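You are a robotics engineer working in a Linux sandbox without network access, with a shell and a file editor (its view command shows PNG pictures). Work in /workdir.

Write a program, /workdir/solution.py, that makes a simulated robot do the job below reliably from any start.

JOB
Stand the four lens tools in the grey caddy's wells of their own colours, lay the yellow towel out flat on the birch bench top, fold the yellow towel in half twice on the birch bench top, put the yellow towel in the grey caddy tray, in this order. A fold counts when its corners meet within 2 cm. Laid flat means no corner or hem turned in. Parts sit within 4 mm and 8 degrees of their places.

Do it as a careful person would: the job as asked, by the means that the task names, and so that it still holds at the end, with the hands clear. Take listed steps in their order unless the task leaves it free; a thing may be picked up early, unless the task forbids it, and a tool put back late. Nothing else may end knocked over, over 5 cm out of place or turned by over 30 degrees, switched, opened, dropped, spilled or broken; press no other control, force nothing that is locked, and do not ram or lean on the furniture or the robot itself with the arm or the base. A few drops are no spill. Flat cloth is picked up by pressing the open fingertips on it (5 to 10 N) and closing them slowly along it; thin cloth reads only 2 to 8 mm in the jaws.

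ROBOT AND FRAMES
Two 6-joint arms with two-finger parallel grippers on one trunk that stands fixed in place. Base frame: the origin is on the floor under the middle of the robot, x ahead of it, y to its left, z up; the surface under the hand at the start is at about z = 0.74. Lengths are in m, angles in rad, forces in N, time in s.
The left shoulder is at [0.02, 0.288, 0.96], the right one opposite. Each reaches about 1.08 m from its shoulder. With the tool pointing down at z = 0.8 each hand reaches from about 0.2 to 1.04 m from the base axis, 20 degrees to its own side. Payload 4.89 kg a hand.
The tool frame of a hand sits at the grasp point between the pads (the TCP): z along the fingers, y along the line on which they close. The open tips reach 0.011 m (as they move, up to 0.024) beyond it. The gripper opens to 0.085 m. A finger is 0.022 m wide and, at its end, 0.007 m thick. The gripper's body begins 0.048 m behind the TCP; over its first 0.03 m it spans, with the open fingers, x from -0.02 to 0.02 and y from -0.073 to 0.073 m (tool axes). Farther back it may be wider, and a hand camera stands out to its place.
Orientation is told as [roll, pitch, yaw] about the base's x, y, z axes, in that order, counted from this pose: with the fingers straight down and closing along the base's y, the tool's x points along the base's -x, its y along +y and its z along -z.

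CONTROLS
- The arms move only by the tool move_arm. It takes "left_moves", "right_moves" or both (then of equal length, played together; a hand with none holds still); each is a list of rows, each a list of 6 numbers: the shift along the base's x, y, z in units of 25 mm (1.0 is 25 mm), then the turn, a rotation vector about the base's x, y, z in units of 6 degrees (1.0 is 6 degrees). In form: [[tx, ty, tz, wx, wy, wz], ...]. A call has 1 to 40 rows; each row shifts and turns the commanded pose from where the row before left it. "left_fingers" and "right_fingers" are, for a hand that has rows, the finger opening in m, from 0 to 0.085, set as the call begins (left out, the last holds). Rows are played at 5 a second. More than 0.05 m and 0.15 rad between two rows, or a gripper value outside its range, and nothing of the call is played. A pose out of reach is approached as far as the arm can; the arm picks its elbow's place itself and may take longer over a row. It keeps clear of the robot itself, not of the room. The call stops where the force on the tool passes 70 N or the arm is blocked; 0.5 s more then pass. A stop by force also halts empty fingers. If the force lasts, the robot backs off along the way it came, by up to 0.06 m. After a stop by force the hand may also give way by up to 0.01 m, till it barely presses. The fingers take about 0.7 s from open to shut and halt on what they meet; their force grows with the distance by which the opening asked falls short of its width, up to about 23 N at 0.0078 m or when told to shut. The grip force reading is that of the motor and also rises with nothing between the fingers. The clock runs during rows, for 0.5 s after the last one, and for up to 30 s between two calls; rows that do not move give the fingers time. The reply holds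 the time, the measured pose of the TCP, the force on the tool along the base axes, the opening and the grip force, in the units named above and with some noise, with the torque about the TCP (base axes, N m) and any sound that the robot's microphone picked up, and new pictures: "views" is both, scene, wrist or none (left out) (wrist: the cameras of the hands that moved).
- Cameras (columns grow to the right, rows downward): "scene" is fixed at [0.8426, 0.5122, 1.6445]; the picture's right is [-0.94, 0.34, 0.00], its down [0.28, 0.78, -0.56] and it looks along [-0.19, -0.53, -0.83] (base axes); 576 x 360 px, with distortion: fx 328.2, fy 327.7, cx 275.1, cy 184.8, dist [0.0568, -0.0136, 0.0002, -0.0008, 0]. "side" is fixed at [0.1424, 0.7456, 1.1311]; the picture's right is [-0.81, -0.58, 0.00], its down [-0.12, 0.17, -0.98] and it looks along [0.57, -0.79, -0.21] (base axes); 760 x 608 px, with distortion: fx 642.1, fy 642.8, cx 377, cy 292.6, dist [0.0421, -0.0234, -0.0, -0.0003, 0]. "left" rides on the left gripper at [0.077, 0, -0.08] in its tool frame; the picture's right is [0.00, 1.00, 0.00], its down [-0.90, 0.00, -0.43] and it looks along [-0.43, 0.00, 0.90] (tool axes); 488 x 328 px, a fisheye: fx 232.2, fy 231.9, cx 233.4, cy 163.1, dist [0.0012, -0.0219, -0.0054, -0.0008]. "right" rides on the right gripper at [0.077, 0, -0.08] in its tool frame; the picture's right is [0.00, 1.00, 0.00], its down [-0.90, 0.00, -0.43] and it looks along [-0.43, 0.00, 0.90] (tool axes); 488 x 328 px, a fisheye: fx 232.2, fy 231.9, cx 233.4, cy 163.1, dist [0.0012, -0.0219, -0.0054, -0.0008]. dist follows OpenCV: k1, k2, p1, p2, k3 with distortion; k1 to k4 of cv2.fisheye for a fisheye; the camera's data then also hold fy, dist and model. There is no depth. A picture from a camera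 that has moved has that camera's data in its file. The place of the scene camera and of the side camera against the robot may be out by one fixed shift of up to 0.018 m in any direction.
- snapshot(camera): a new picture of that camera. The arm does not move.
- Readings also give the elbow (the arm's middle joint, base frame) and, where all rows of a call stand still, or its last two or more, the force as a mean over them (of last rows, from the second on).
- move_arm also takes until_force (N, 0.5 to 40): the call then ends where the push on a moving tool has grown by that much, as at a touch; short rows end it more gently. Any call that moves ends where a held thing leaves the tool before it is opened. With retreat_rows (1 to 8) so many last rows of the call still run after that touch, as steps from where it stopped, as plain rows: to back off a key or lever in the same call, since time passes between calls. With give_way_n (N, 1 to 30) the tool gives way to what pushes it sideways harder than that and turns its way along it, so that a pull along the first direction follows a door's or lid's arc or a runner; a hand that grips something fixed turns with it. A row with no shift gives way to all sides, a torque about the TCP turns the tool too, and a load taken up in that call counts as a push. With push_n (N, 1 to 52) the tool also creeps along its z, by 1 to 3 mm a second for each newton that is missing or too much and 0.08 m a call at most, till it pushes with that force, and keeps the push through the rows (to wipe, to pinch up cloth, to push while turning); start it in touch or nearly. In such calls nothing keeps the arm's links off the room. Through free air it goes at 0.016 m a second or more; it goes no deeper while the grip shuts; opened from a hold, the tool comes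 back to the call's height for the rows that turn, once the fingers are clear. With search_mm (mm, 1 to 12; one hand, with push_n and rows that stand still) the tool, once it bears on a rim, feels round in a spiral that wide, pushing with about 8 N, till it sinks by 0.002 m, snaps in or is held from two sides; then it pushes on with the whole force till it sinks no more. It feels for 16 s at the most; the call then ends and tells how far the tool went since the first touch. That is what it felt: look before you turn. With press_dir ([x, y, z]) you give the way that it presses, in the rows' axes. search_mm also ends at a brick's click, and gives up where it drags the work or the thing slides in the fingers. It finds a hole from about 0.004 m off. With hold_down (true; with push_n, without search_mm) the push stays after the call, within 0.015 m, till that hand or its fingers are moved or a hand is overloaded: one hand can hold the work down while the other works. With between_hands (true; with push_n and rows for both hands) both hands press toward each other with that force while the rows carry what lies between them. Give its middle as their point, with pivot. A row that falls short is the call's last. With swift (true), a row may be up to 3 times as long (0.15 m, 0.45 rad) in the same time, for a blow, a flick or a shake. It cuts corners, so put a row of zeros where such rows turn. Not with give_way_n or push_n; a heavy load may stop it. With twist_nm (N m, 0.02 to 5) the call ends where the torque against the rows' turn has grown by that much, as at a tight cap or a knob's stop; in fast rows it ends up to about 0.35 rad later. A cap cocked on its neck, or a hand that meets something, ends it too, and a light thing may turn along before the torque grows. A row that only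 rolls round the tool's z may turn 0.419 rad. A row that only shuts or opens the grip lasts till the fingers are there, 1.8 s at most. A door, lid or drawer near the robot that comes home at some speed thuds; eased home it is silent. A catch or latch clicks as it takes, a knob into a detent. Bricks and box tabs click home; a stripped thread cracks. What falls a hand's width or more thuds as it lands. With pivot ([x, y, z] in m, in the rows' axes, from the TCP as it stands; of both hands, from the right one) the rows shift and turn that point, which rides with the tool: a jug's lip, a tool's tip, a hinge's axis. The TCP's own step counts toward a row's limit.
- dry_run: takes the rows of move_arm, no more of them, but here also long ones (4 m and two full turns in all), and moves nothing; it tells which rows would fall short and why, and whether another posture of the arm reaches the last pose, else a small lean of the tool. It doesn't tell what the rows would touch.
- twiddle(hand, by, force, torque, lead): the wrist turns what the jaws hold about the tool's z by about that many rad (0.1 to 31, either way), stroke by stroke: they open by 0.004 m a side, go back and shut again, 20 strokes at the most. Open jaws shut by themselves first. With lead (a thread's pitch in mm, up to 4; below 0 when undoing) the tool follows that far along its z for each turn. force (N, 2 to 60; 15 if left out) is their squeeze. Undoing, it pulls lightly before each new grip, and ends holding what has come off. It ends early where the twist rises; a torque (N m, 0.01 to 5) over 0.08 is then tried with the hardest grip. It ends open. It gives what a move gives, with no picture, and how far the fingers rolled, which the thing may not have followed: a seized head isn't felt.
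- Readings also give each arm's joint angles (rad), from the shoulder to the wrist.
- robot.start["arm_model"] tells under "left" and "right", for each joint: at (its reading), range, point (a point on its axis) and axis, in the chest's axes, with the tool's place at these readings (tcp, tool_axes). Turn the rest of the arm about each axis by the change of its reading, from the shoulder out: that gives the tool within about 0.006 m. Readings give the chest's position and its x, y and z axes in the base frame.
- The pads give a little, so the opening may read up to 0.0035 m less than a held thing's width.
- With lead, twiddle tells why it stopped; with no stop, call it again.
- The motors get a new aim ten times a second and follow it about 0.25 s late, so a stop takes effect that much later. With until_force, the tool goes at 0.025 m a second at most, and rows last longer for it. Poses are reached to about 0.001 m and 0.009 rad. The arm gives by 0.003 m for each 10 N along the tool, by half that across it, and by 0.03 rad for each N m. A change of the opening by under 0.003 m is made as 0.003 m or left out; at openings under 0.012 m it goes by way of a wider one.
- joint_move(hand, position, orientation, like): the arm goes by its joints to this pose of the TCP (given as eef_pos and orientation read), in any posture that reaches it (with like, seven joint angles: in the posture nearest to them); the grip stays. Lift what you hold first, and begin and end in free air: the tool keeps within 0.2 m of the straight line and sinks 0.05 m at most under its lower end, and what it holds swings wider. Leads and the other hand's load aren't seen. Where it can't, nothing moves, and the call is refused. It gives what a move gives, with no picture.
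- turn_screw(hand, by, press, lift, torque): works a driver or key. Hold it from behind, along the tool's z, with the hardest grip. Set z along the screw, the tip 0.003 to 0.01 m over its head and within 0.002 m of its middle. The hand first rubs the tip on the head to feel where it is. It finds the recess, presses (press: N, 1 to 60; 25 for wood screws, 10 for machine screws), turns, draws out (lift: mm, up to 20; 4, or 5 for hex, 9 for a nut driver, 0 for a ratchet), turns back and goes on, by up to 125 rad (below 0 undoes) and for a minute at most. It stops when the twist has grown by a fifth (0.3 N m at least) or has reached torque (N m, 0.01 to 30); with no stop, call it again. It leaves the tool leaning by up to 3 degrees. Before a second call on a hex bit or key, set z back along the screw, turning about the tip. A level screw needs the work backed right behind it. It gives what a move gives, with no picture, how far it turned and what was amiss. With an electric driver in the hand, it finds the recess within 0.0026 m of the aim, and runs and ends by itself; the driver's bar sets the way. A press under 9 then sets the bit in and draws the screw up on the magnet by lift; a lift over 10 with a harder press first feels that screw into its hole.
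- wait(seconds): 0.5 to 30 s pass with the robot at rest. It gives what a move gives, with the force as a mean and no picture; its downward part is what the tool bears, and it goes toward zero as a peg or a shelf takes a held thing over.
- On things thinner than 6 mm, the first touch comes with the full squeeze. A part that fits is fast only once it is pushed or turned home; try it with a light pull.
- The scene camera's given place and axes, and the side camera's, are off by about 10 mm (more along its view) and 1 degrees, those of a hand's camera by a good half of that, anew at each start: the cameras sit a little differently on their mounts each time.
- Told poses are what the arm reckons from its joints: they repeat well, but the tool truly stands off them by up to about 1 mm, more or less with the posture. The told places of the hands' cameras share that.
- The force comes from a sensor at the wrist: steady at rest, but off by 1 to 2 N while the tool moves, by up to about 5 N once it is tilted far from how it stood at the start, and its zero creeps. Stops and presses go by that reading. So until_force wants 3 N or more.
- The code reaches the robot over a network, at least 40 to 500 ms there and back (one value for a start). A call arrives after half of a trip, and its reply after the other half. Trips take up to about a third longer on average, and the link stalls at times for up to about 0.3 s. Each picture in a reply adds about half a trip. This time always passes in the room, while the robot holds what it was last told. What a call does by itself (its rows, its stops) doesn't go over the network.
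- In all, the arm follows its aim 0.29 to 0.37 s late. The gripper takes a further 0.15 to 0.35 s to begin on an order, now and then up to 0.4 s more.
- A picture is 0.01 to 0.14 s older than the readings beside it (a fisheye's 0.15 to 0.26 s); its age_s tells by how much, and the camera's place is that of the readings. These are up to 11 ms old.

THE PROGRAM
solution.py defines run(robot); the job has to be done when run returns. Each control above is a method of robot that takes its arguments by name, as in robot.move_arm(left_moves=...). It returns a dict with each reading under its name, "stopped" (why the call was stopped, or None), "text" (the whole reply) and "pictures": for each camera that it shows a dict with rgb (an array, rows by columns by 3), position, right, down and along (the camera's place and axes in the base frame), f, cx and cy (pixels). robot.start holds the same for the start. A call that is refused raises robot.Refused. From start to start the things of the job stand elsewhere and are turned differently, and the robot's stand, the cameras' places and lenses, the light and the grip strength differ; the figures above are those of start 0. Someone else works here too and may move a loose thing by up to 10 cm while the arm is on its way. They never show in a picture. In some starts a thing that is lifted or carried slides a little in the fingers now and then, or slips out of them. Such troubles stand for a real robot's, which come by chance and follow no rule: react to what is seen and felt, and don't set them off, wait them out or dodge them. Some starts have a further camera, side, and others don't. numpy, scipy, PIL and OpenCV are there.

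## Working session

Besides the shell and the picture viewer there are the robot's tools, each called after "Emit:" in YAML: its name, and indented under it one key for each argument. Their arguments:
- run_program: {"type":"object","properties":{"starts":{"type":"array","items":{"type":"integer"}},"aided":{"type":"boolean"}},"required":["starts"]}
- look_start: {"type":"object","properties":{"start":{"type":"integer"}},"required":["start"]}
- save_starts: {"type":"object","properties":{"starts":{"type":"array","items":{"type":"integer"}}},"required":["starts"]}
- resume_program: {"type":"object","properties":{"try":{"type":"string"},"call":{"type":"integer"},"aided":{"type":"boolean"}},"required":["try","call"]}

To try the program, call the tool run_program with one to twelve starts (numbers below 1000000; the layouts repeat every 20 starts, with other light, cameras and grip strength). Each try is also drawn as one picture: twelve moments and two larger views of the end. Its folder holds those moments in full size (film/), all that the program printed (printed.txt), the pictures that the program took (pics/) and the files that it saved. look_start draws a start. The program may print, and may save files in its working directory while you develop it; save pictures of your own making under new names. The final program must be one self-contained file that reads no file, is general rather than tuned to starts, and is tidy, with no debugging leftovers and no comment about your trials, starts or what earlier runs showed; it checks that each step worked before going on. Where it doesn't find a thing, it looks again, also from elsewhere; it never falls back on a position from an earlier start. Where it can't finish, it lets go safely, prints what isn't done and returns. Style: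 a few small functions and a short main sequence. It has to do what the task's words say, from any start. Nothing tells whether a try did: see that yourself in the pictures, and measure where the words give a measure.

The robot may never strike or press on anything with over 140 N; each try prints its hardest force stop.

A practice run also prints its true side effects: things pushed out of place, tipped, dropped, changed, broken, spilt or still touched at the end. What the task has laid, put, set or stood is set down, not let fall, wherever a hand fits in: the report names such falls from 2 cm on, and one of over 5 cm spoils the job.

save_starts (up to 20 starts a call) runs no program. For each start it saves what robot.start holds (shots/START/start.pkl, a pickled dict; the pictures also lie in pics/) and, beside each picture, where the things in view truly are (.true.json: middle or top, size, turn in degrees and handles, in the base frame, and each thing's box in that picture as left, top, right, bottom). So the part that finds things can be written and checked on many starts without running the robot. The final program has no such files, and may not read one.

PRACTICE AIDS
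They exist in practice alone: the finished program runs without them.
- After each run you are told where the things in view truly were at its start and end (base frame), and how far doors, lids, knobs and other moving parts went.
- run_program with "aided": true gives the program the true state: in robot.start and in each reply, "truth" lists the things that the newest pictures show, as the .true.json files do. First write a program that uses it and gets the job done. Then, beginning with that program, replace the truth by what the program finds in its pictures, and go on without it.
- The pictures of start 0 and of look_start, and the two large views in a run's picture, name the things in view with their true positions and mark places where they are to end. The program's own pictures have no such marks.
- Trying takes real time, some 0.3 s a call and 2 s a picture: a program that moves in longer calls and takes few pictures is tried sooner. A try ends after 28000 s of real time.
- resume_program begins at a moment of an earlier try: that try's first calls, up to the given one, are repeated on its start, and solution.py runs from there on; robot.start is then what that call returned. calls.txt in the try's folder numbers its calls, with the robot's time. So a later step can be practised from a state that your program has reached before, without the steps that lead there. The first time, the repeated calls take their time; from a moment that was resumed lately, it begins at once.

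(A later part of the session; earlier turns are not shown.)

View /tmp/m_scene.png

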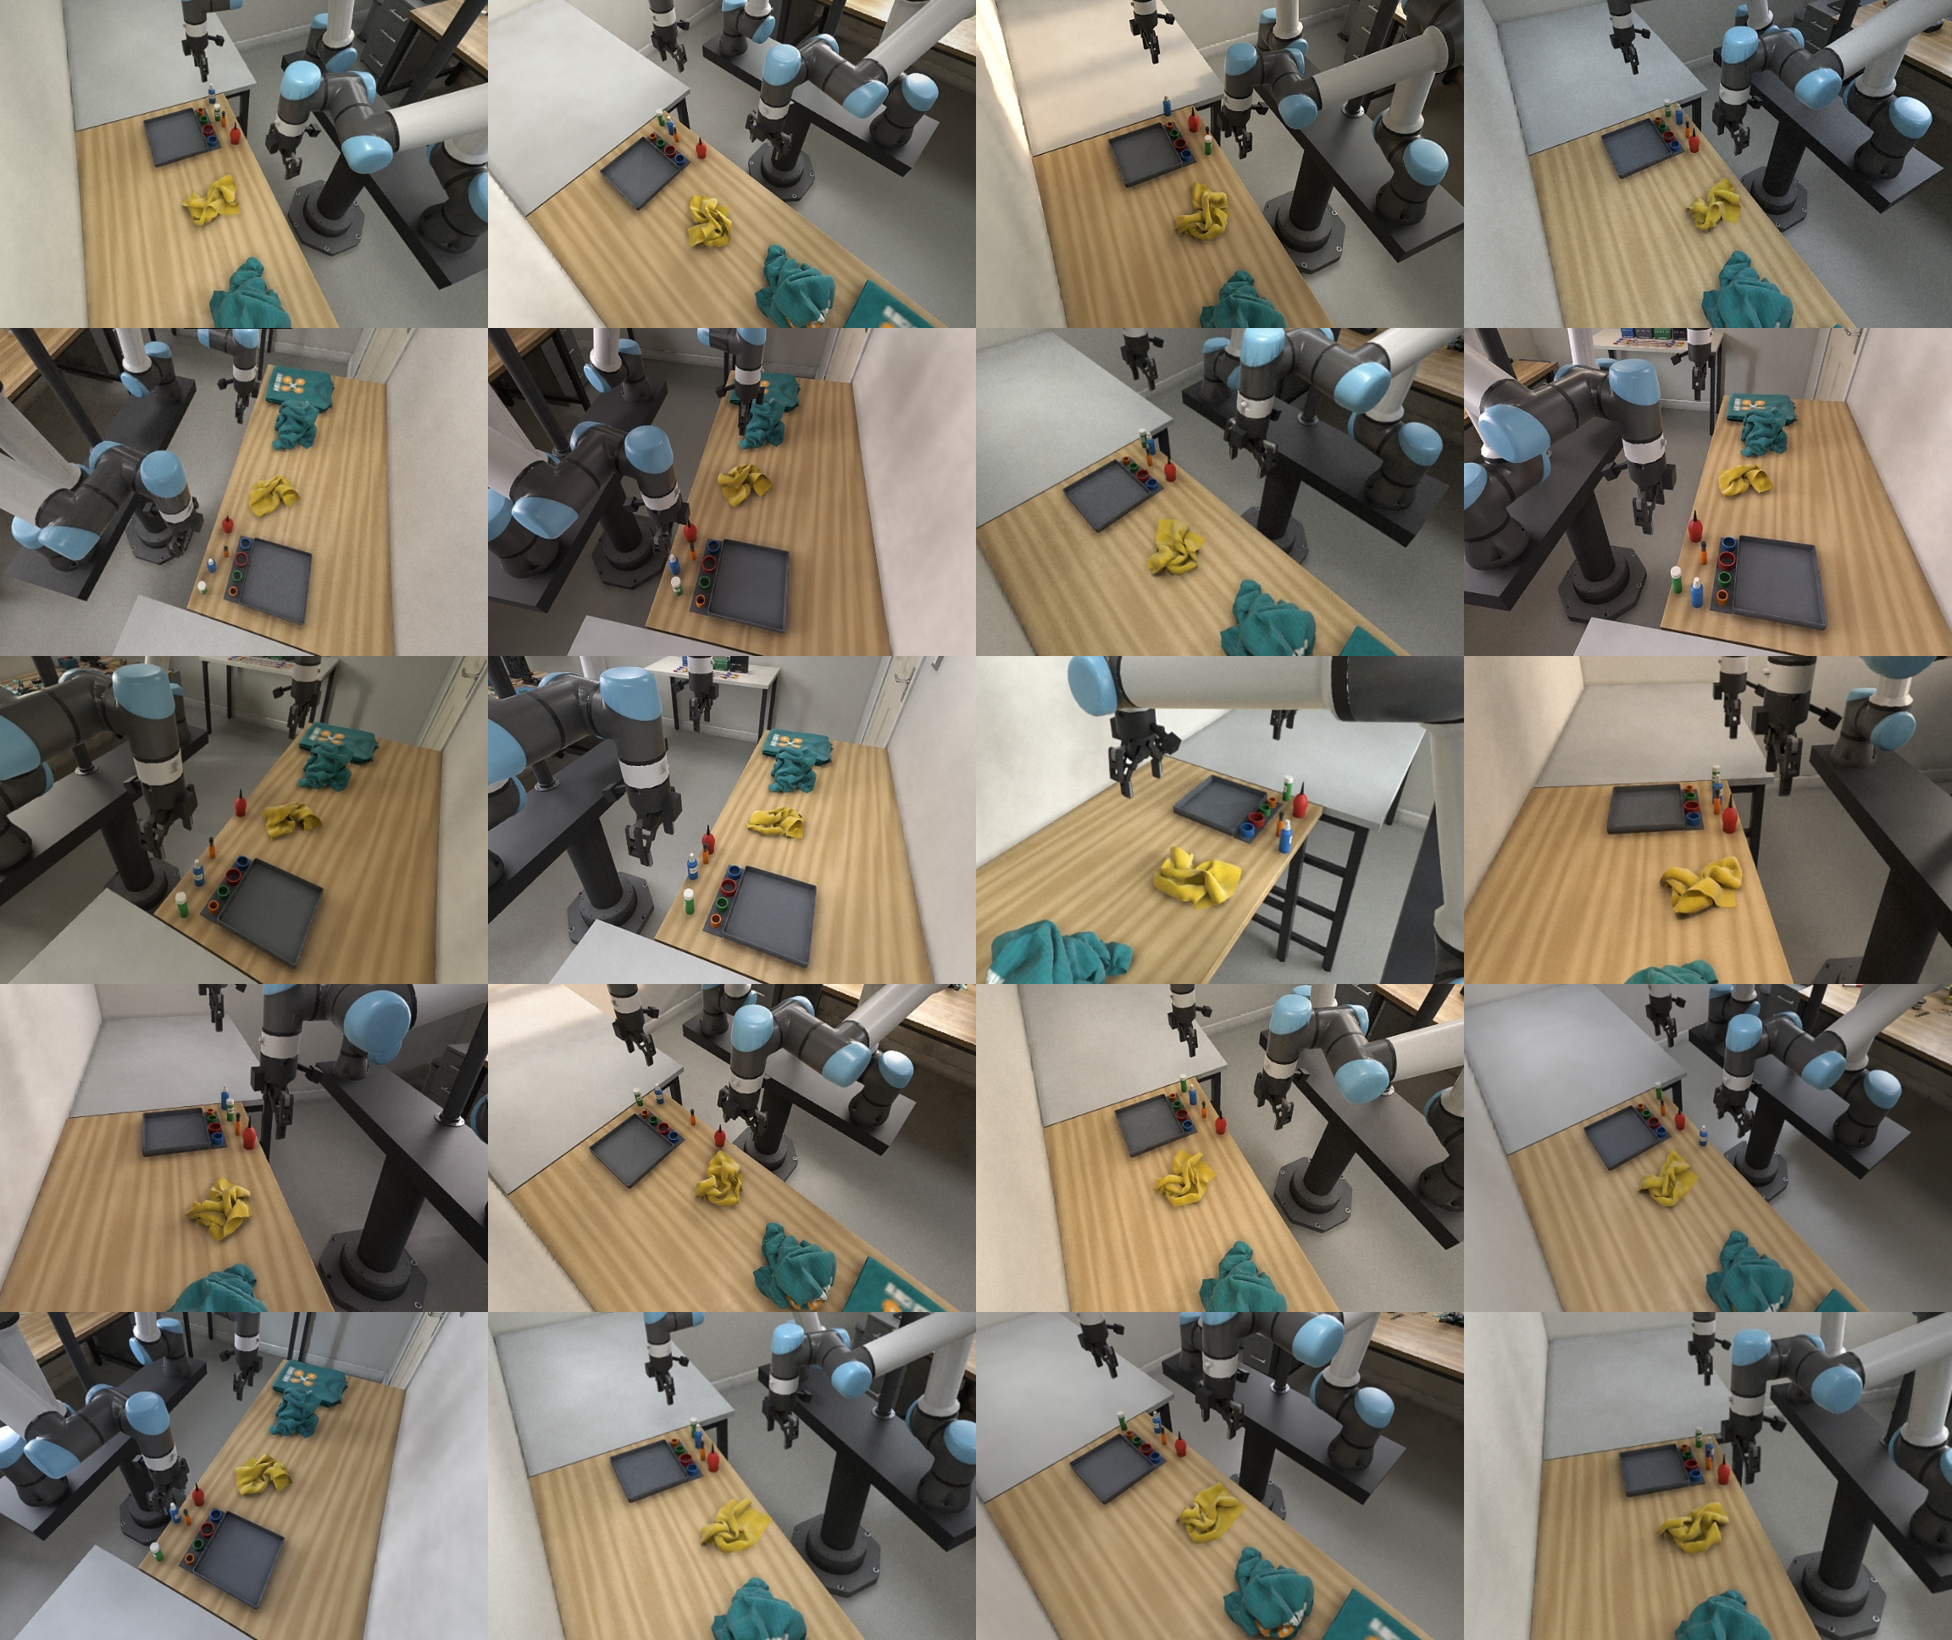

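View /tmp/m_right.png

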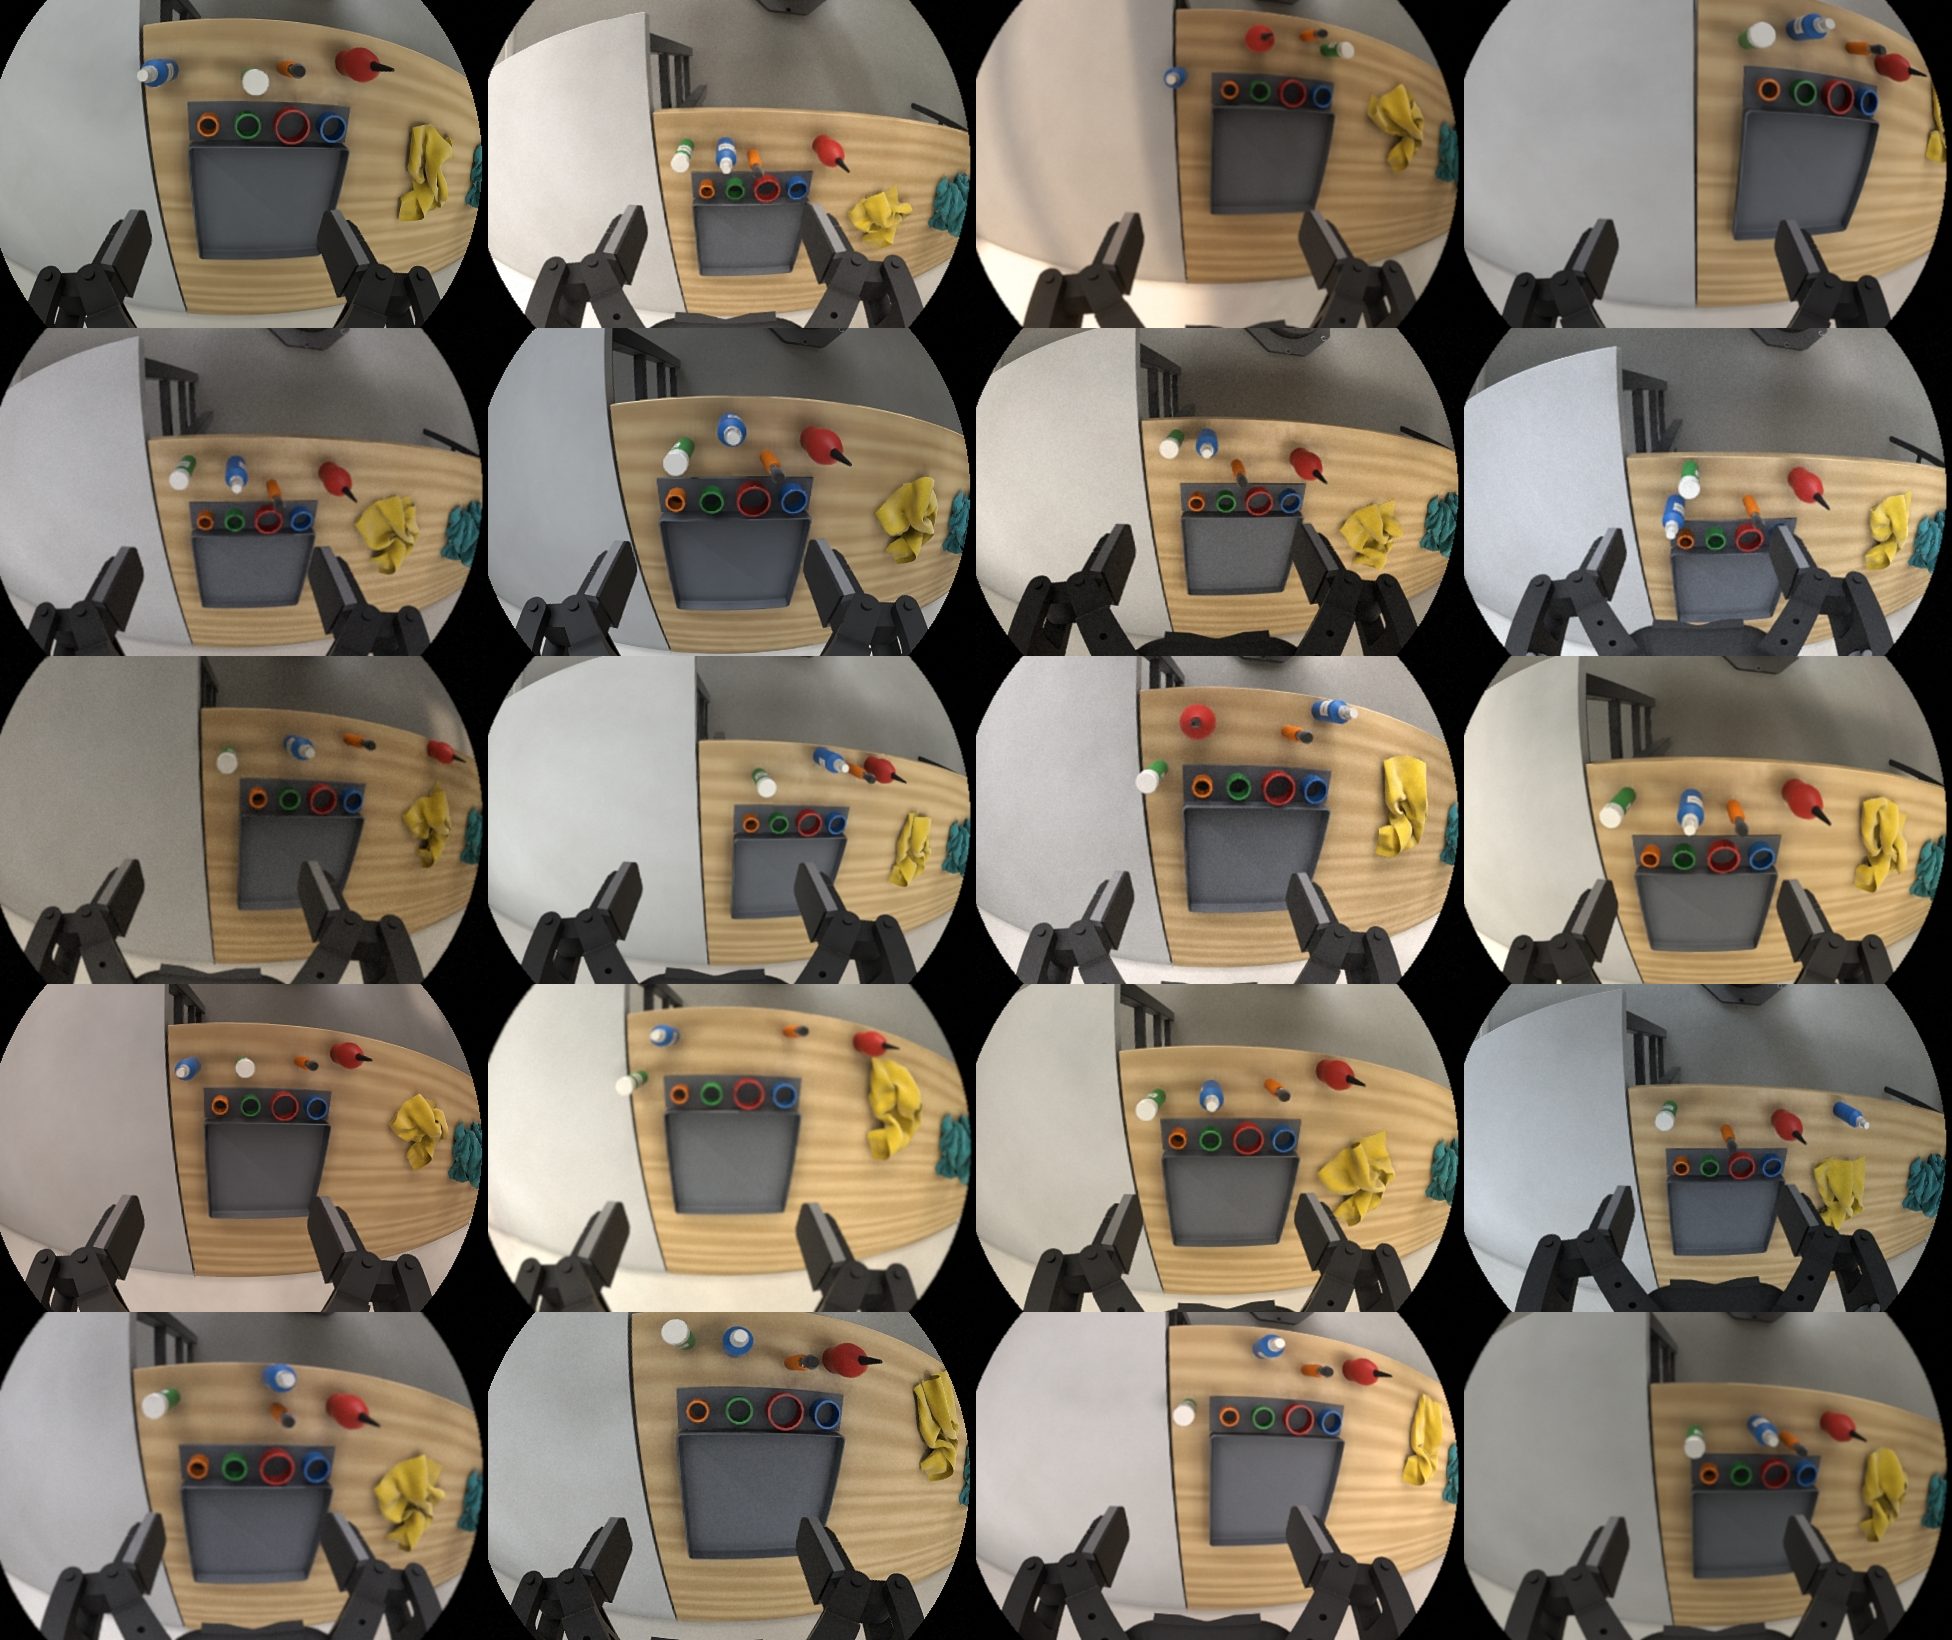

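```bash
mkdir -p /workdir/dev && cd /workdir/dev && cat > base.py <<'E'
import time, pickle
import numpy as np, cv2
from scipy.spatial.transform import Rotation as Rot
DOWN = np.diag([-1.0, 1.0, -1.0])
def orient(yaw=0.0, pitch=0.0, roll=0.0):
    return Rot.from_euler('xyz', [roll, pitch, yaw], degrees=True).as_matrix() @ DOWN
class Rig:
    def __init__(s, robot):
        s.robot = robot; s.state = robot.start; s.log = []
    def pose(s, h):
        return np.array(s.state[h+'_eef_pos'], float), Rot.from_euler('xyz', s.state[h+'_orientation']).as_matrix() @ DOWN
    def rows(s, h, pts, step, n=None):
        p, R = s.pose(h); out = []
        for i, (q, Q) in enumerate(pts):
            Q = R if Q is None else Q; q = np.array(q, float)
            w = Rot.from_matrix(Q @ R.T).as_rotvec()
            k = n[i] if n else max(1, int(np.ceil(max(np.linalg.norm(q-p)/step, np.linalg.norm(w)/0.14))))
            out.append([list((q-p)/k/0.025) + list(np.degrees(w)/k/6)]*k)
            p, R = q, Q
        return out
    def go(s, left=None, right=None, step=0.04, still=0, **kw):
        t0 = time.time()
        paths = {h: v for h, v in (('left', left), ('right', right)) if v is not None}
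        n = np.max([[len(x) for x in s.rows(h, v, step)] for h, v in paths.items()], axis=0).tolist()
        rows = {h+'_moves': sum(s.rows(h, v, step, n), []) + [[0]*6]*still for h, v in paths.items()}
        N = len(next(iter(rows.values())))
        for i in range(0, N, 40):
            s.state = s.robot.move_arm(**{k: v[i:i+40] for k, v in rows.items()}, **kw)
        s.note(paths, t0)
        return s.state
    def hold(s, h, n=3, **kw):
        t0 = time.time()
        s.state = s.robot.move_arm(**{h+'_moves': [[0]*6]*n}, **kw); s.note([h], t0); return s.state
    def note(s, hs, t0):
        st = s.state
        for h in hs:
            print('t=%.1f real %.1f' % (st['t'], time.time()-t0), h, st[h+'_eef_pos'], st[h+'_orientation'], 'F', st[h+'_ft_force'], 'w', st[h+'_gripper_width'], st[h+'_gripper_force'], st['stopped'] or '')
        if st.get('pictures'): s.log.append(st)
    def snap(s, cam):
        r = s.robot.snapshot(camera=cam); s.log.append(r); return r
    def save(s):
        pickle.dump(s.log, open('log.pkl', 'wb'))
def truth(st, name):
    T = st['truth']
    T = T['things'] if isinstance(T, dict) and 'things' in T else T
    return next((t for t in T if t['name'] == name), None)
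E
cat > e1.py <<'E'
def run(robot):
    g = Rig(robot)
    print(robot.start['truth'])
    import os; print(os.getcwd(), os.listdir('.'))
    cad = np.array(truth(robot.start, 'grey caddy')['centre']); tw = truth(robot.start, 'yellow towel')
    w = np.array([cad[0]-0.113, cad[1], 0.0])
    try:
        for dx, dy, z, yaw, pitch in [(0.03,0,0.95,0,0),(0.0,0.0,0.90,60,0),(0,0,0.90,-60,0),(0.05,0,0.89,0,0),(-0.07,0,0.92,0,0)]:
            r = g.go(right=[(w+[dx,dy,z], orient(yaw,pitch))], views='wrist', still=1)
        print(r['text'])
        c = np.array(tw['centre'])
        g.go(left=[([c[0],c[1],0.95], orient())], right=[([0.55,-0.4,1.0], orient())], views='wrist', still=1)
        g.go(left=[([c[0],c[1],0.85], orient())], views='wrist', still=1, left_fingers=0.05)
        g.go(left=[([c[0],c[1],0.78], orient())])
        r = g.go(left=[([c[0],c[1],0.74], orient())], until_force=5, step=0.005, views='wrist')
        print(r['text'])
        r = g.hold('left', 8, left_fingers=0.0, push_n=7, views='wrist')
        print(r['text'])
        r = g.go(left=[([c[0],c[1],1.15], orient())], views='both', still=5)
        print(r['text']); print(truth(r,'yellow towel'))
        r = g.go(right=[([c[0],c[1]-0.25,0.98], orient(90,-70))], views='both', still=2)
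        r = g.snap('side'); print(r.keys(), r['text'])
    finally:
        g.save()
E
cat base.py e1.py > ../solution.py
```

```text
(no output)
```

Emit:
run_program:
  starts: [0]
  aided: true

```text
start 0: the program ran to its end; ended at 31 s after 13 calls; force stops 0; side effects: lens towel is still touched; picture: runs/002_start0/film.png
truly, at the start (base frame, m): blue spray bottle middle [0.579, -0.445, 0.787], turned 146.0 degrees; red blower middle [0.56, -0.194, 0.796], turned 10.0 degrees; green swab tube middle [0.591, -0.333, 0.78], turned -180.0 degrees; orange brush middle [0.577, -0.288, 0.781], turned -118.0 degrees; yellow towel middle [0.748, 0.044, 0.758], its own corners [[0.78, 0.047, 0.741], [0.851, 0.005, 0.751], [0.65, 0.012, 0.741], [0.66, 0.116, 0.747]], 25% lying open; birch bench top top [0.852, 0.2, 0.74], turned -90.0 degrees; grey caddy tray top [0.795, -0.3, 0.744], turned -90.0 degrees; grey caddy middle [0.767, -0.3, 0.753], turned -90.0 degrees; teal t-shirt middle [0.742, 0.413, 0.784], its own corners (two of the hem, then the upper outer ends) [[0.648, 0.405, 0.743], [0.752, 0.431, 0.742], [0.661, 0.284, 0.752], [0.673, 0.472, 0.741]], the middle of its top edge [0.852, 0.381, 0.745], 12% lying open
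truly, at the end (base frame, m): blue spray bottle middle [0.579, -0.445, 0.787], turned 146.0 degrees; red blower middle [0.56, -0.194, 0.796], turned 10.0 degrees; green swab tube middle [0.591, -0.333, 0.78], turned -180.0 degrees; orange brush middle [0.577, -0.288, 0.781], turned -118.0 degrees; yellow towel middle [0.755, 0.041, 1.096], its own corners [[0.795, 0.113, 1.018], [0.828, -0.01, 1.059], [0.749, 0.012, 1.007], [0.689, 0.091, 1.061]], 15% lying open; birch bench top top [0.852, 0.2, 0.74], turned -90.0 degrees; grey caddy tray top [0.795, -0.3, 0.744], turned -90.0 degrees; grey caddy middle [0.767, -0.3, 0.753], turned -90.0 degrees
 as much as was asked; the commanded pose now lies on the row's line, as far along as the tool got
t=23.4 real 24.1 left [0.749, 0.0441, 0.7693] [0.004, -0.005, 0.003] F [0.1, 1.9, 7.1] w 0.0048 22.8 
t: 23.4
left_eef_pos: [0.749, 0.0441, 0.7693]
left_orientation: [0.004, -0.005, 0.003]
left_ft_force: [0.1, 1.9, 7.1]
left_mean force: [0.09, 1.75, 7.14]
left_moment: [0.03, 0.04, 0.01]
left_gripper_width: 0.0048
left_gripper_force: 22.8
left_joint angles: [0.33, 0.923, 0.0, 1.199, 2.126, 1.576, 0.333]
left_elbow: [0.379, 0.3041, 1.216]
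right_eef_pos: [0.5501, -0.3994, 1.0007]
right_orientation: [0.004, 0.002, 0.0]
right_ft_force: [0.1, 0.4, -0.2]
right_mean force: [0.09, 0.39, -0.14]
right_moment: [-0.07, 0.01, 0.0]
right_gripper_width: 0.0851
right_gripper_force: 0.0
right_joint angles: [-0.237, 0.016, 0.0, 1.925, 1.939, 1.567, -0.237]
right_elbow: [0.0681, -0.4149, 1.3851]
left joints allow a turn about the tool's z of: [3.316, -2.618]
chest position: [-0.0003, 0.0001, 0.96]
chest axes: [[1.0, 0.0, 0.0002], [0.0, 1.0, 0.0], [-0.0002, 0.0, 1.0]]
t=27.1 real 22.8 left [0.7473, 0.044, 1.1474] [-0.003, 0.006, -0.005] F [-0.4, -0.1, -0.2] w 0.0045 22.5 
t: 27.1
left_eef_pos: [0.7473, 0.044, 1.1474]
left_orientation: [-0.003, 0.006, -0.005]
left_ft_force: [-0.4, -0.1, -0.2]
left_mean force: [-0.47, 0.22, 0.08]
left_moment: [0.03, -0.06, 0.0]
left_gripper_width: 0.0045
left_gripper_force: 22.5
left_joint angles: [0.326, 0.796, 0.0, 0.431, 1.222, 1.566, 0.321]
left_elbow: [0.345, 0.3159, 1.2581]
right_eef_pos: [0.5503, -0.3994, 1.0006]
right_orientation: [0.004, 0.002, 0.0]
right_ft_force: [0.2, 0.5, -0.1]
right_mean force: [0.1, 0.36, -0.05]
right_moment: [-0.07, 0.03, 0.0]
right_gripper_width: 0.0851
right_gripper_force: 0.1
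right_joint angles: [-0.237, 0.016, 0.0, 1.925, 1.939, 1.567, -0.237]
right_elbow: [0.0681, -0.4149, 1.3851]
left joints allow a turn about the tool's z of: [3.316, -2.618]
chest position: [-0.0001, 0.0001, 0.96]
chest axes: [[1.0, 0.0, 0.0], [0.0, 1.0, 0.0], [0.0, 0.0, 1.0]]
{'name': 'yellow towel', 'centre': [0.755, 0.041, 1.096], 'corners': [[0.683, 0.093, 1.105], [0.66, 0.021, 1.083], [0.828, -0.01, 1.06], [0.824, 0.09, 1.062]], 'top_z': 1.154, 'own_corners': [[0.795, 0.113, 1.018], [0.828, -0.01, 1.06], [0.749, 0.012, 1.007], [0.689, 0.091, 1.061]], 'lies_open': 0.15}
t=31.1 real 18.1 right [0.747, -0.206, 0.9796] [-0.004, -1.223, 1.571] F [-0.9, 1.5, 3.3] w 0.0851 0.0 
dict_keys(['stopped', 'text', 'taken', 'truth', 'pictures']) taken
```

```bash
cd /workdir; ls runs/002_start0 runs/002_start0/*/; grep -v "^left\|^right\|^chest" runs/002_start0/printed.txt | cut -c1-330; cat runs/002_start0/calls.txt | cut -c1-200
```

```text
runs/002_start0:
calls.txt
film
film.png
log.pkl
pics
printed.txt
solution.py

runs/002_start0/film/:
00_0s.png
01_8s.png
02_8s.png
03_15s.png
04_15s.png
05_23s.png
06_23s.png
07_27s.png
08_27s.png
09_31s.png
10_31s.png
11_31s.png

runs/002_start0/pics/:
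000_left.json
000_left.png
000_right.json
000_right.png
000_scene.json
000_scene.png
000_side.json
000_side.png
001_right.json
001_right.png
002_right.json
002_right.png
003_right.json
003_right.png
005_right.json
005_right.png
006_right.json
006_right.png
007_left.json
007_left.png
007_right.json
007_right.png
009_left.json
009_left.png
011_left.json
011_left.png
012_left.json
012_left.png
014_left.json
014_left.png
014_scene.json
014_scene.png
015_right.json
015_right.png
015_scene.json
015_scene.png
016_side.json
016_side.png
[{'name': 'blue spray bottle', 'centre': [0.579, -0.445, 0.787], 'size': [0.032, 0.032, 0.095], 'yaw': 146.0, 'tilt': 0, 'foot_top_z': [0.74, 0.835]}, {'name': 'red blower', 'centre': [0.56, -0.194, 0.796], 'size': [0.046, 0.046, 0.112], 'yaw': 10.0, 'tilt': 0, 'foot_top_z': [0.74, 0.852]}, {'name': 'green swab tube', 'centre': 
/workdir/runs/002_start0 ['.link', 'solution.py', 'printed.txt', 'pics']
t=1.9 real 3.2 right [0.684, -0.2997, 0.9498] [0.0, 0.0, 0.0] F [-0.3, 0.0, -0.5] w 0.0851 0.1 
t=4.4 real 3.4 right [0.6539, -0.2998, 0.9003] [0.002, 0.001, 1.045] F [-0.3, -0.3, 0.2] w 0.0851 0.0 
t=8.4 real 4.7 right [0.6538, -0.2997, 0.9004] [0.0, 0.002, -1.044] F [0.1, 0.1, 0.1] w 0.0851 0.0 
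t=10.9 real 4.2 right [0.7037, -0.2998, 0.8899] [-0.002, -0.001, 0.0] F [-0.3, 0.3, 0.0] w 0.0851 0.0 
t=12.6 real 3.0 right [0.5842, -0.2998, 0.9194] [-0.002, -0.003, 0.0] F [0.0, -0.2, 0.0] w 0.0851 0.1 
t: 12.6
t=14.7 real 4.3 left [0.7485, 0.0442, 0.9502] [0.0, 0.0, 0.0] F [-0.4, 0.3, -0.1] w 0.0851 0.0 
t=14.7 real 4.3 right [0.5503, -0.3996, 1.0007] [0.004, 0.0, 0.0] F [0.4, 0.6, -0.6] w 0.0851 0.0 
t=16.3 real 3.2 left [0.7472, 0.0439, 0.8496] [0.0, 0.0, 0.0] F [0.3, 0.0, -0.1] w 0.0506 0.1 
t=17.4 real 2.6 left [0.7479, 0.0438, 0.7812] [0.0, 0.0, 0.0] F [-0.1, 0.3, 0.6] w 0.0506 0.3 
t=19.1 real 8.5 left [0.7486, 0.0439, 0.7668] [0.0, -0.002, 0.0] F [0.3, -0.1, 2.1] w 0.0506 0.1 stopped in row 6 (left hand): the force on the tool changed by as much as was asked; the commanded pose now lies on the row's line, as far along as the tool got
t: 19.1
stopped in row 6 (left hand): the force on the tool changed by as much as was asked; the commanded pose now lies on the row's line, as far along as the tool got
t=23.4 real 24.1 left [0.749, 0.0441, 0.7693] [0.004, -0.005, 0.003] F [0.1, 1.9, 7.1] w 0.0048 22.8 
t: 23.4
t=27.1 real 22.8 left [0.7473, 0.044, 1.1474] [-0.003, 0.006, -0.005] F [-0.4, -0.1, -0.2] w 0.0045 22.5 
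t: 27.1
{'name': 'yellow towel', 'centre': [0.755, 0.041, 1.096], 'corners': [[0.683, 0.093, 1.105], [0.66, 0.021, 1.083], [0.828, -0.01, 1.06], [0.824, 0.09, 1.062]], 'top_z': 1.154, 'own_corners': [[0.795, 0.113, 1.018], [0.828, -0.01, 1.06], [0.749, 0.012, 1.007], [0.689, 0.091, 1.061]], 'lies_open': 0.15}
t=31.1 real 18.1 right [0.747, -0.206, 0.9796] [-0.004, -1.223, 1.571] F [-0.9, 1.5, 3.3] w 0.0851 0.0 
dict_keys(['stopped', 'text', 'taken', 'truth', 'pictures']) taken
1 1.9 s move_arm
2 4.4 s move_arm
3 8.4 s move_arm
4 10.9 s move_arm
5 12.6 s move_arm
6 14.7 s move_arm
7 16.3 s move_arm
8 17.4 s move_arm
9 19.1 s move_arm
10 23.4 s move_arm
11 27.1 s move_arm
12 31.1 s move_arm
13 31.3 s snapshot
```

View /workdir/runs/002_start0/film.png

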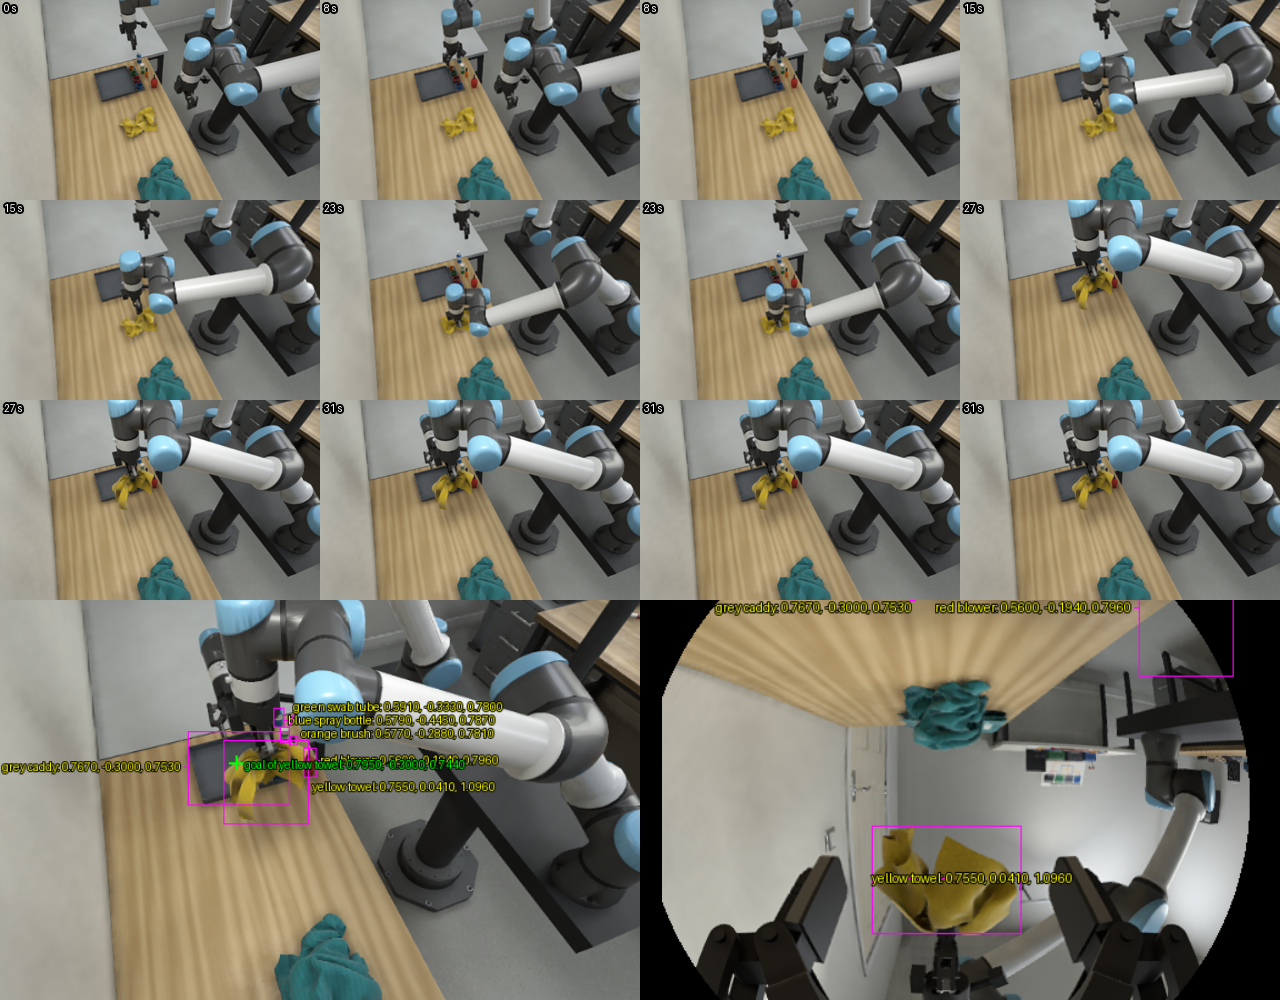

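```bash
cd /workdir; cat > mont.py <<'E'
import sys, numpy as np, cv2
def mont(ims, out, cols=3, scale=1.0, labels=None):
    ims=[cv2.imread(i) if isinstance(i,str) else i for i in ims]
    h=max(i.shape[0] for i in ims); w=max(i.shape[1] for i in ims)
    rows=(len(ims)+cols-1)//cols
    M=np.zeros((rows*h,cols*w,3),np.uint8)
    for k,i in enumerate(ims):
        if i.ndim==2: i=cv2.cvtColor(i,cv2.COLOR_GRAY2BGR)
        i=i.copy()
        if labels: cv2.putText(i,str(labels[k]),(3,14),0,0.5,(255,0,255),1,cv2.LINE_AA)
        M[(k//cols)*h:(k//cols)*h+i.shape[0],(k%cols)*w:(k%cols)*w+i.shape[1]]=i
    if scale!=1: M=cv2.resize(M,None,fx=scale,fy=scale,interpolation=cv2.INTER_CUBIC if scale>1 else cv2.INTER_AREA)
    cv2.imwrite(out,M)
if __name__=='__main__':
    mont(sys.argv[4:],sys.argv[1],int(sys.argv[2]),float(sys.argv[3]),[a.split('/')[-1][:-4] for a in sys.argv[4:]])
E
P=runs/002_start0/pics; python3 mont.py /tmp/a.png 2 1.5 $P/005_right.png $P/006_right.png $P/007_left.png $P/009_left.png $P/011_left.png $P/014_left.png
```

```text
(no output)
```

View /tmp/a.png

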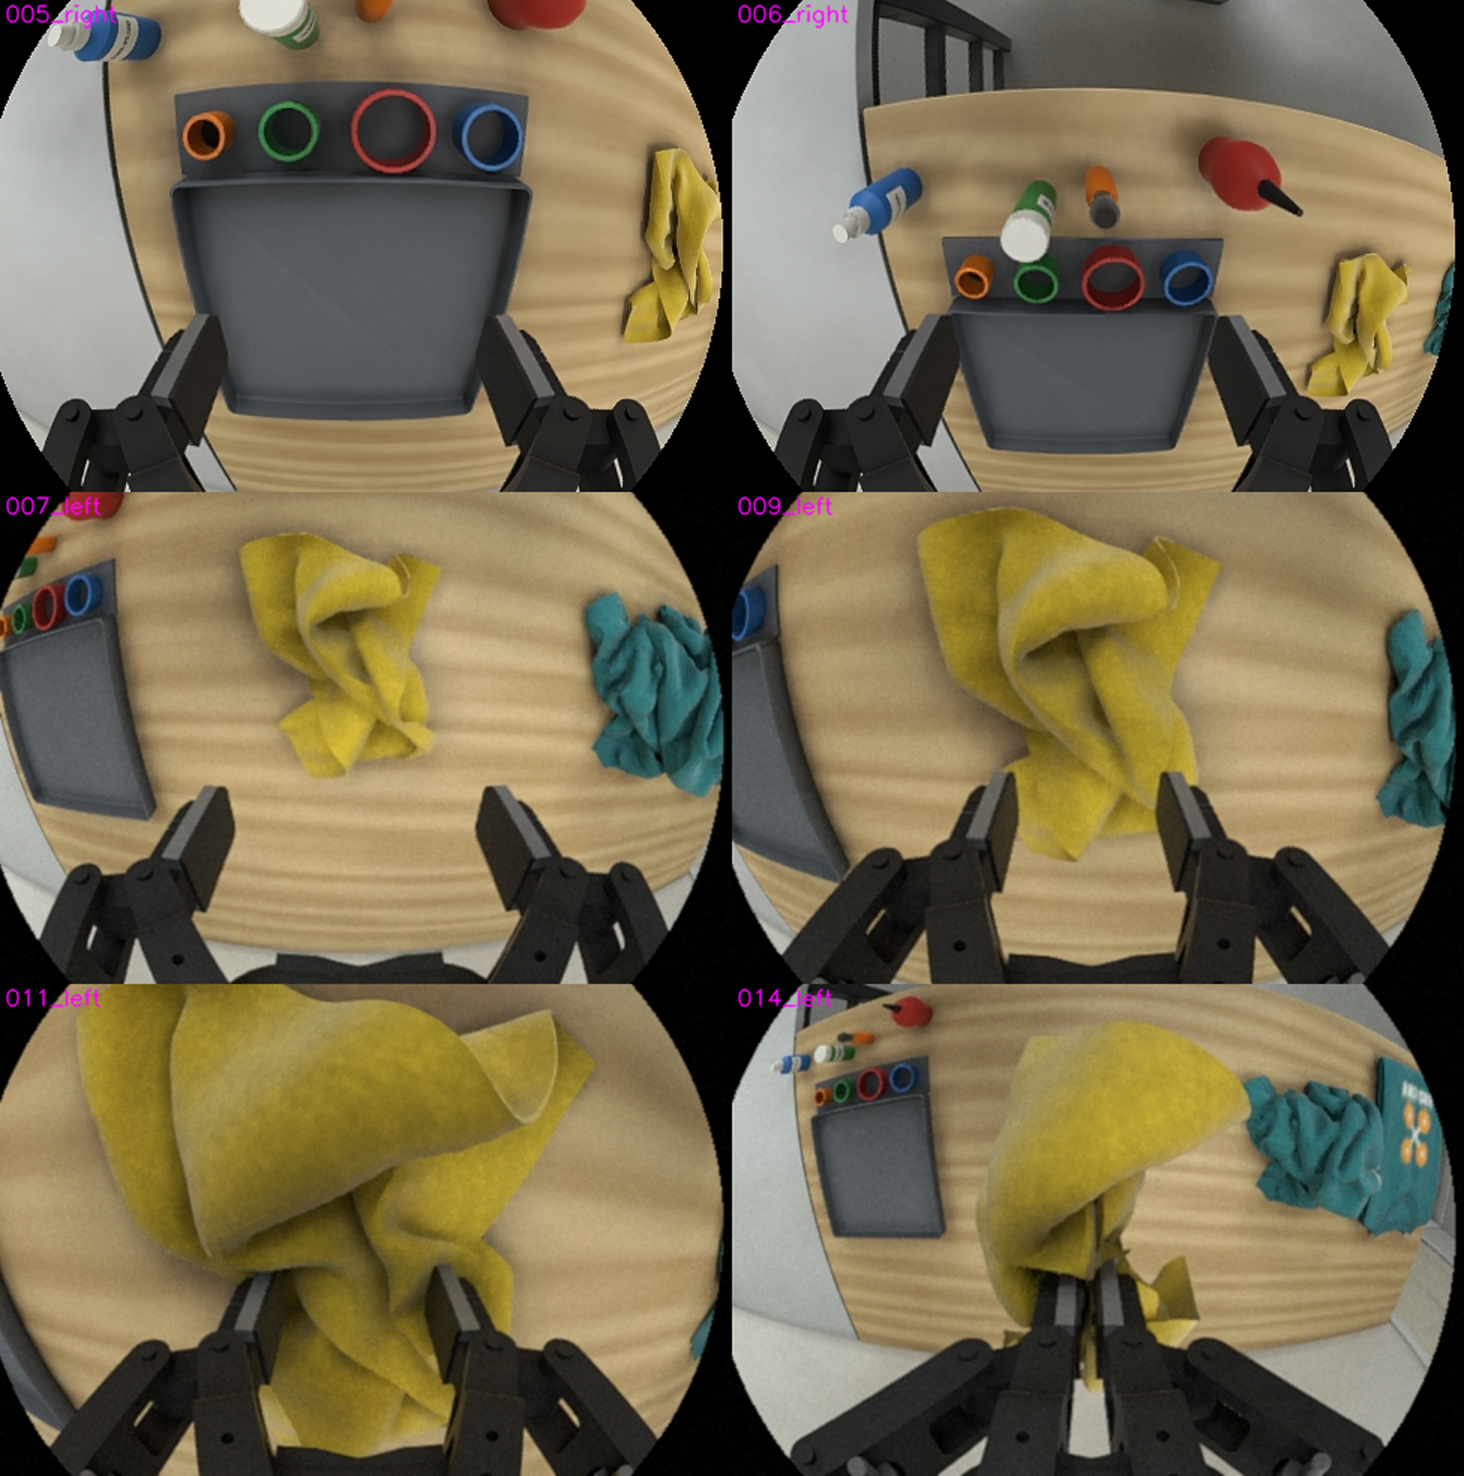

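View /workdir/runs/002_start0/pics/016_side.png

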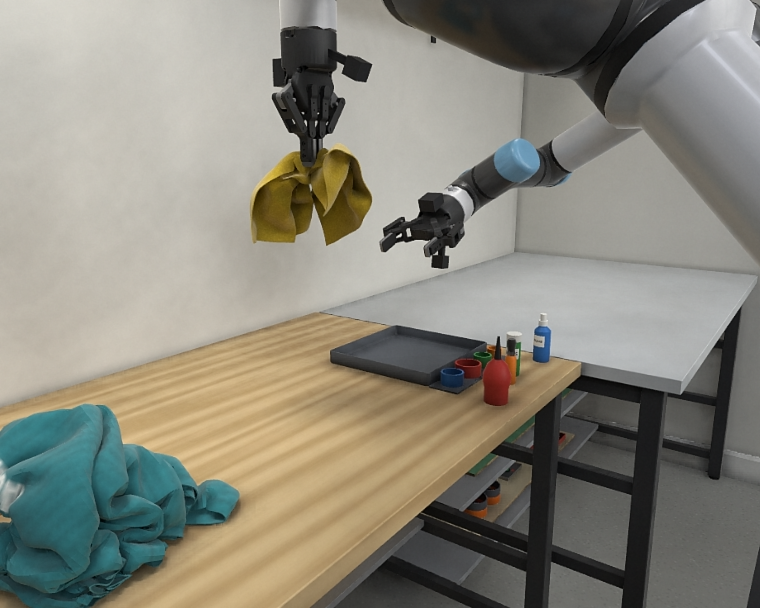

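```bash
cd /workdir/dev && cat > e2.py <<'E'
def corners(g, st=None):
    t = truth(st or g.state, 'yellow towel')
    if t: print('   towel', t['own_corners'], t['top_z'], t['lies_open'])
    return t
def pinch(g, h, p, yaw, w=0.04):
    g.go(**{h: [([p[0],p[1],0.83], orient(yaw))], h+'_fingers': w})
    g.go(**{h: [([p[0],p[1],0.78], None)]})
    g.go(**{h: [([p[0],p[1],0.745], None)]}, until_force=4, step=0.005, views='wrist')
    g.hold(h, 4, push_n=7, views='wrist', **{h+'_fingers': 0.0})
def run(robot):
    g = Rig(robot)
    cad = np.array(truth(robot.start, 'grey caddy')['centre']); tw = truth(robot.start, 'yellow towel')
    front = cad[0]-0.248; yc = cad[1]+0.34
    try:
        c = np.array(tw['centre']); C = np.array(tw['own_corners'])
        g.go(left=[([c[0],c[1],0.90], orient())], views='wrist', still=1); corners(g)
        k = np.argmax(np.linalg.norm((C-c)[:,:2],axis=1) + (C[:,2]-0.74)*0.3)
        d = (C[k]-c)[:2]; d /= np.linalg.norm(d)
        yaw = (np.degrees(np.arctan2(d[1],d[0]))-90+90) % 180 - 90
        print('corner', k, C[k], yaw)
        pinch(g, 'left', C[k][:2]-d*0.012, yaw)
        p,_ = g.pose('left')
        hx, hy = front+0.08, yc-0.1
        g.go(left=[([p[0],p[1],1.0], None), ([hx,hy,1.2], orient(yaw))], right=[([hx-0.1,hy-0.35,1.05], None), ([hx-0.1,hy-0.3,1.05], orient(60,-30))], still=3, views='both'); corners(g)
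        g.snap('side')
        g.go(left=[([hx+0.02,hy+0.02,1.12], None), ([hx+0.27,hy+0.27,0.80], None), ([hx+0.28,hy+0.28,0.775], None)], step=0.03, views='wrist'); corners(g, g.snap('side'))
        g.hold('left', 2, left_fingers=0.06)
        g.go(left=[([hx+0.28,hy+0.28,0.87], None), ([hx+0.13,hy+0.13,0.98], orient())], left_fingers=0.085, views='both', still=1); corners(g)
    finally:
        g.save()
E
cat base.py e2.py > ../solution.py
```

```text
(no output)
```

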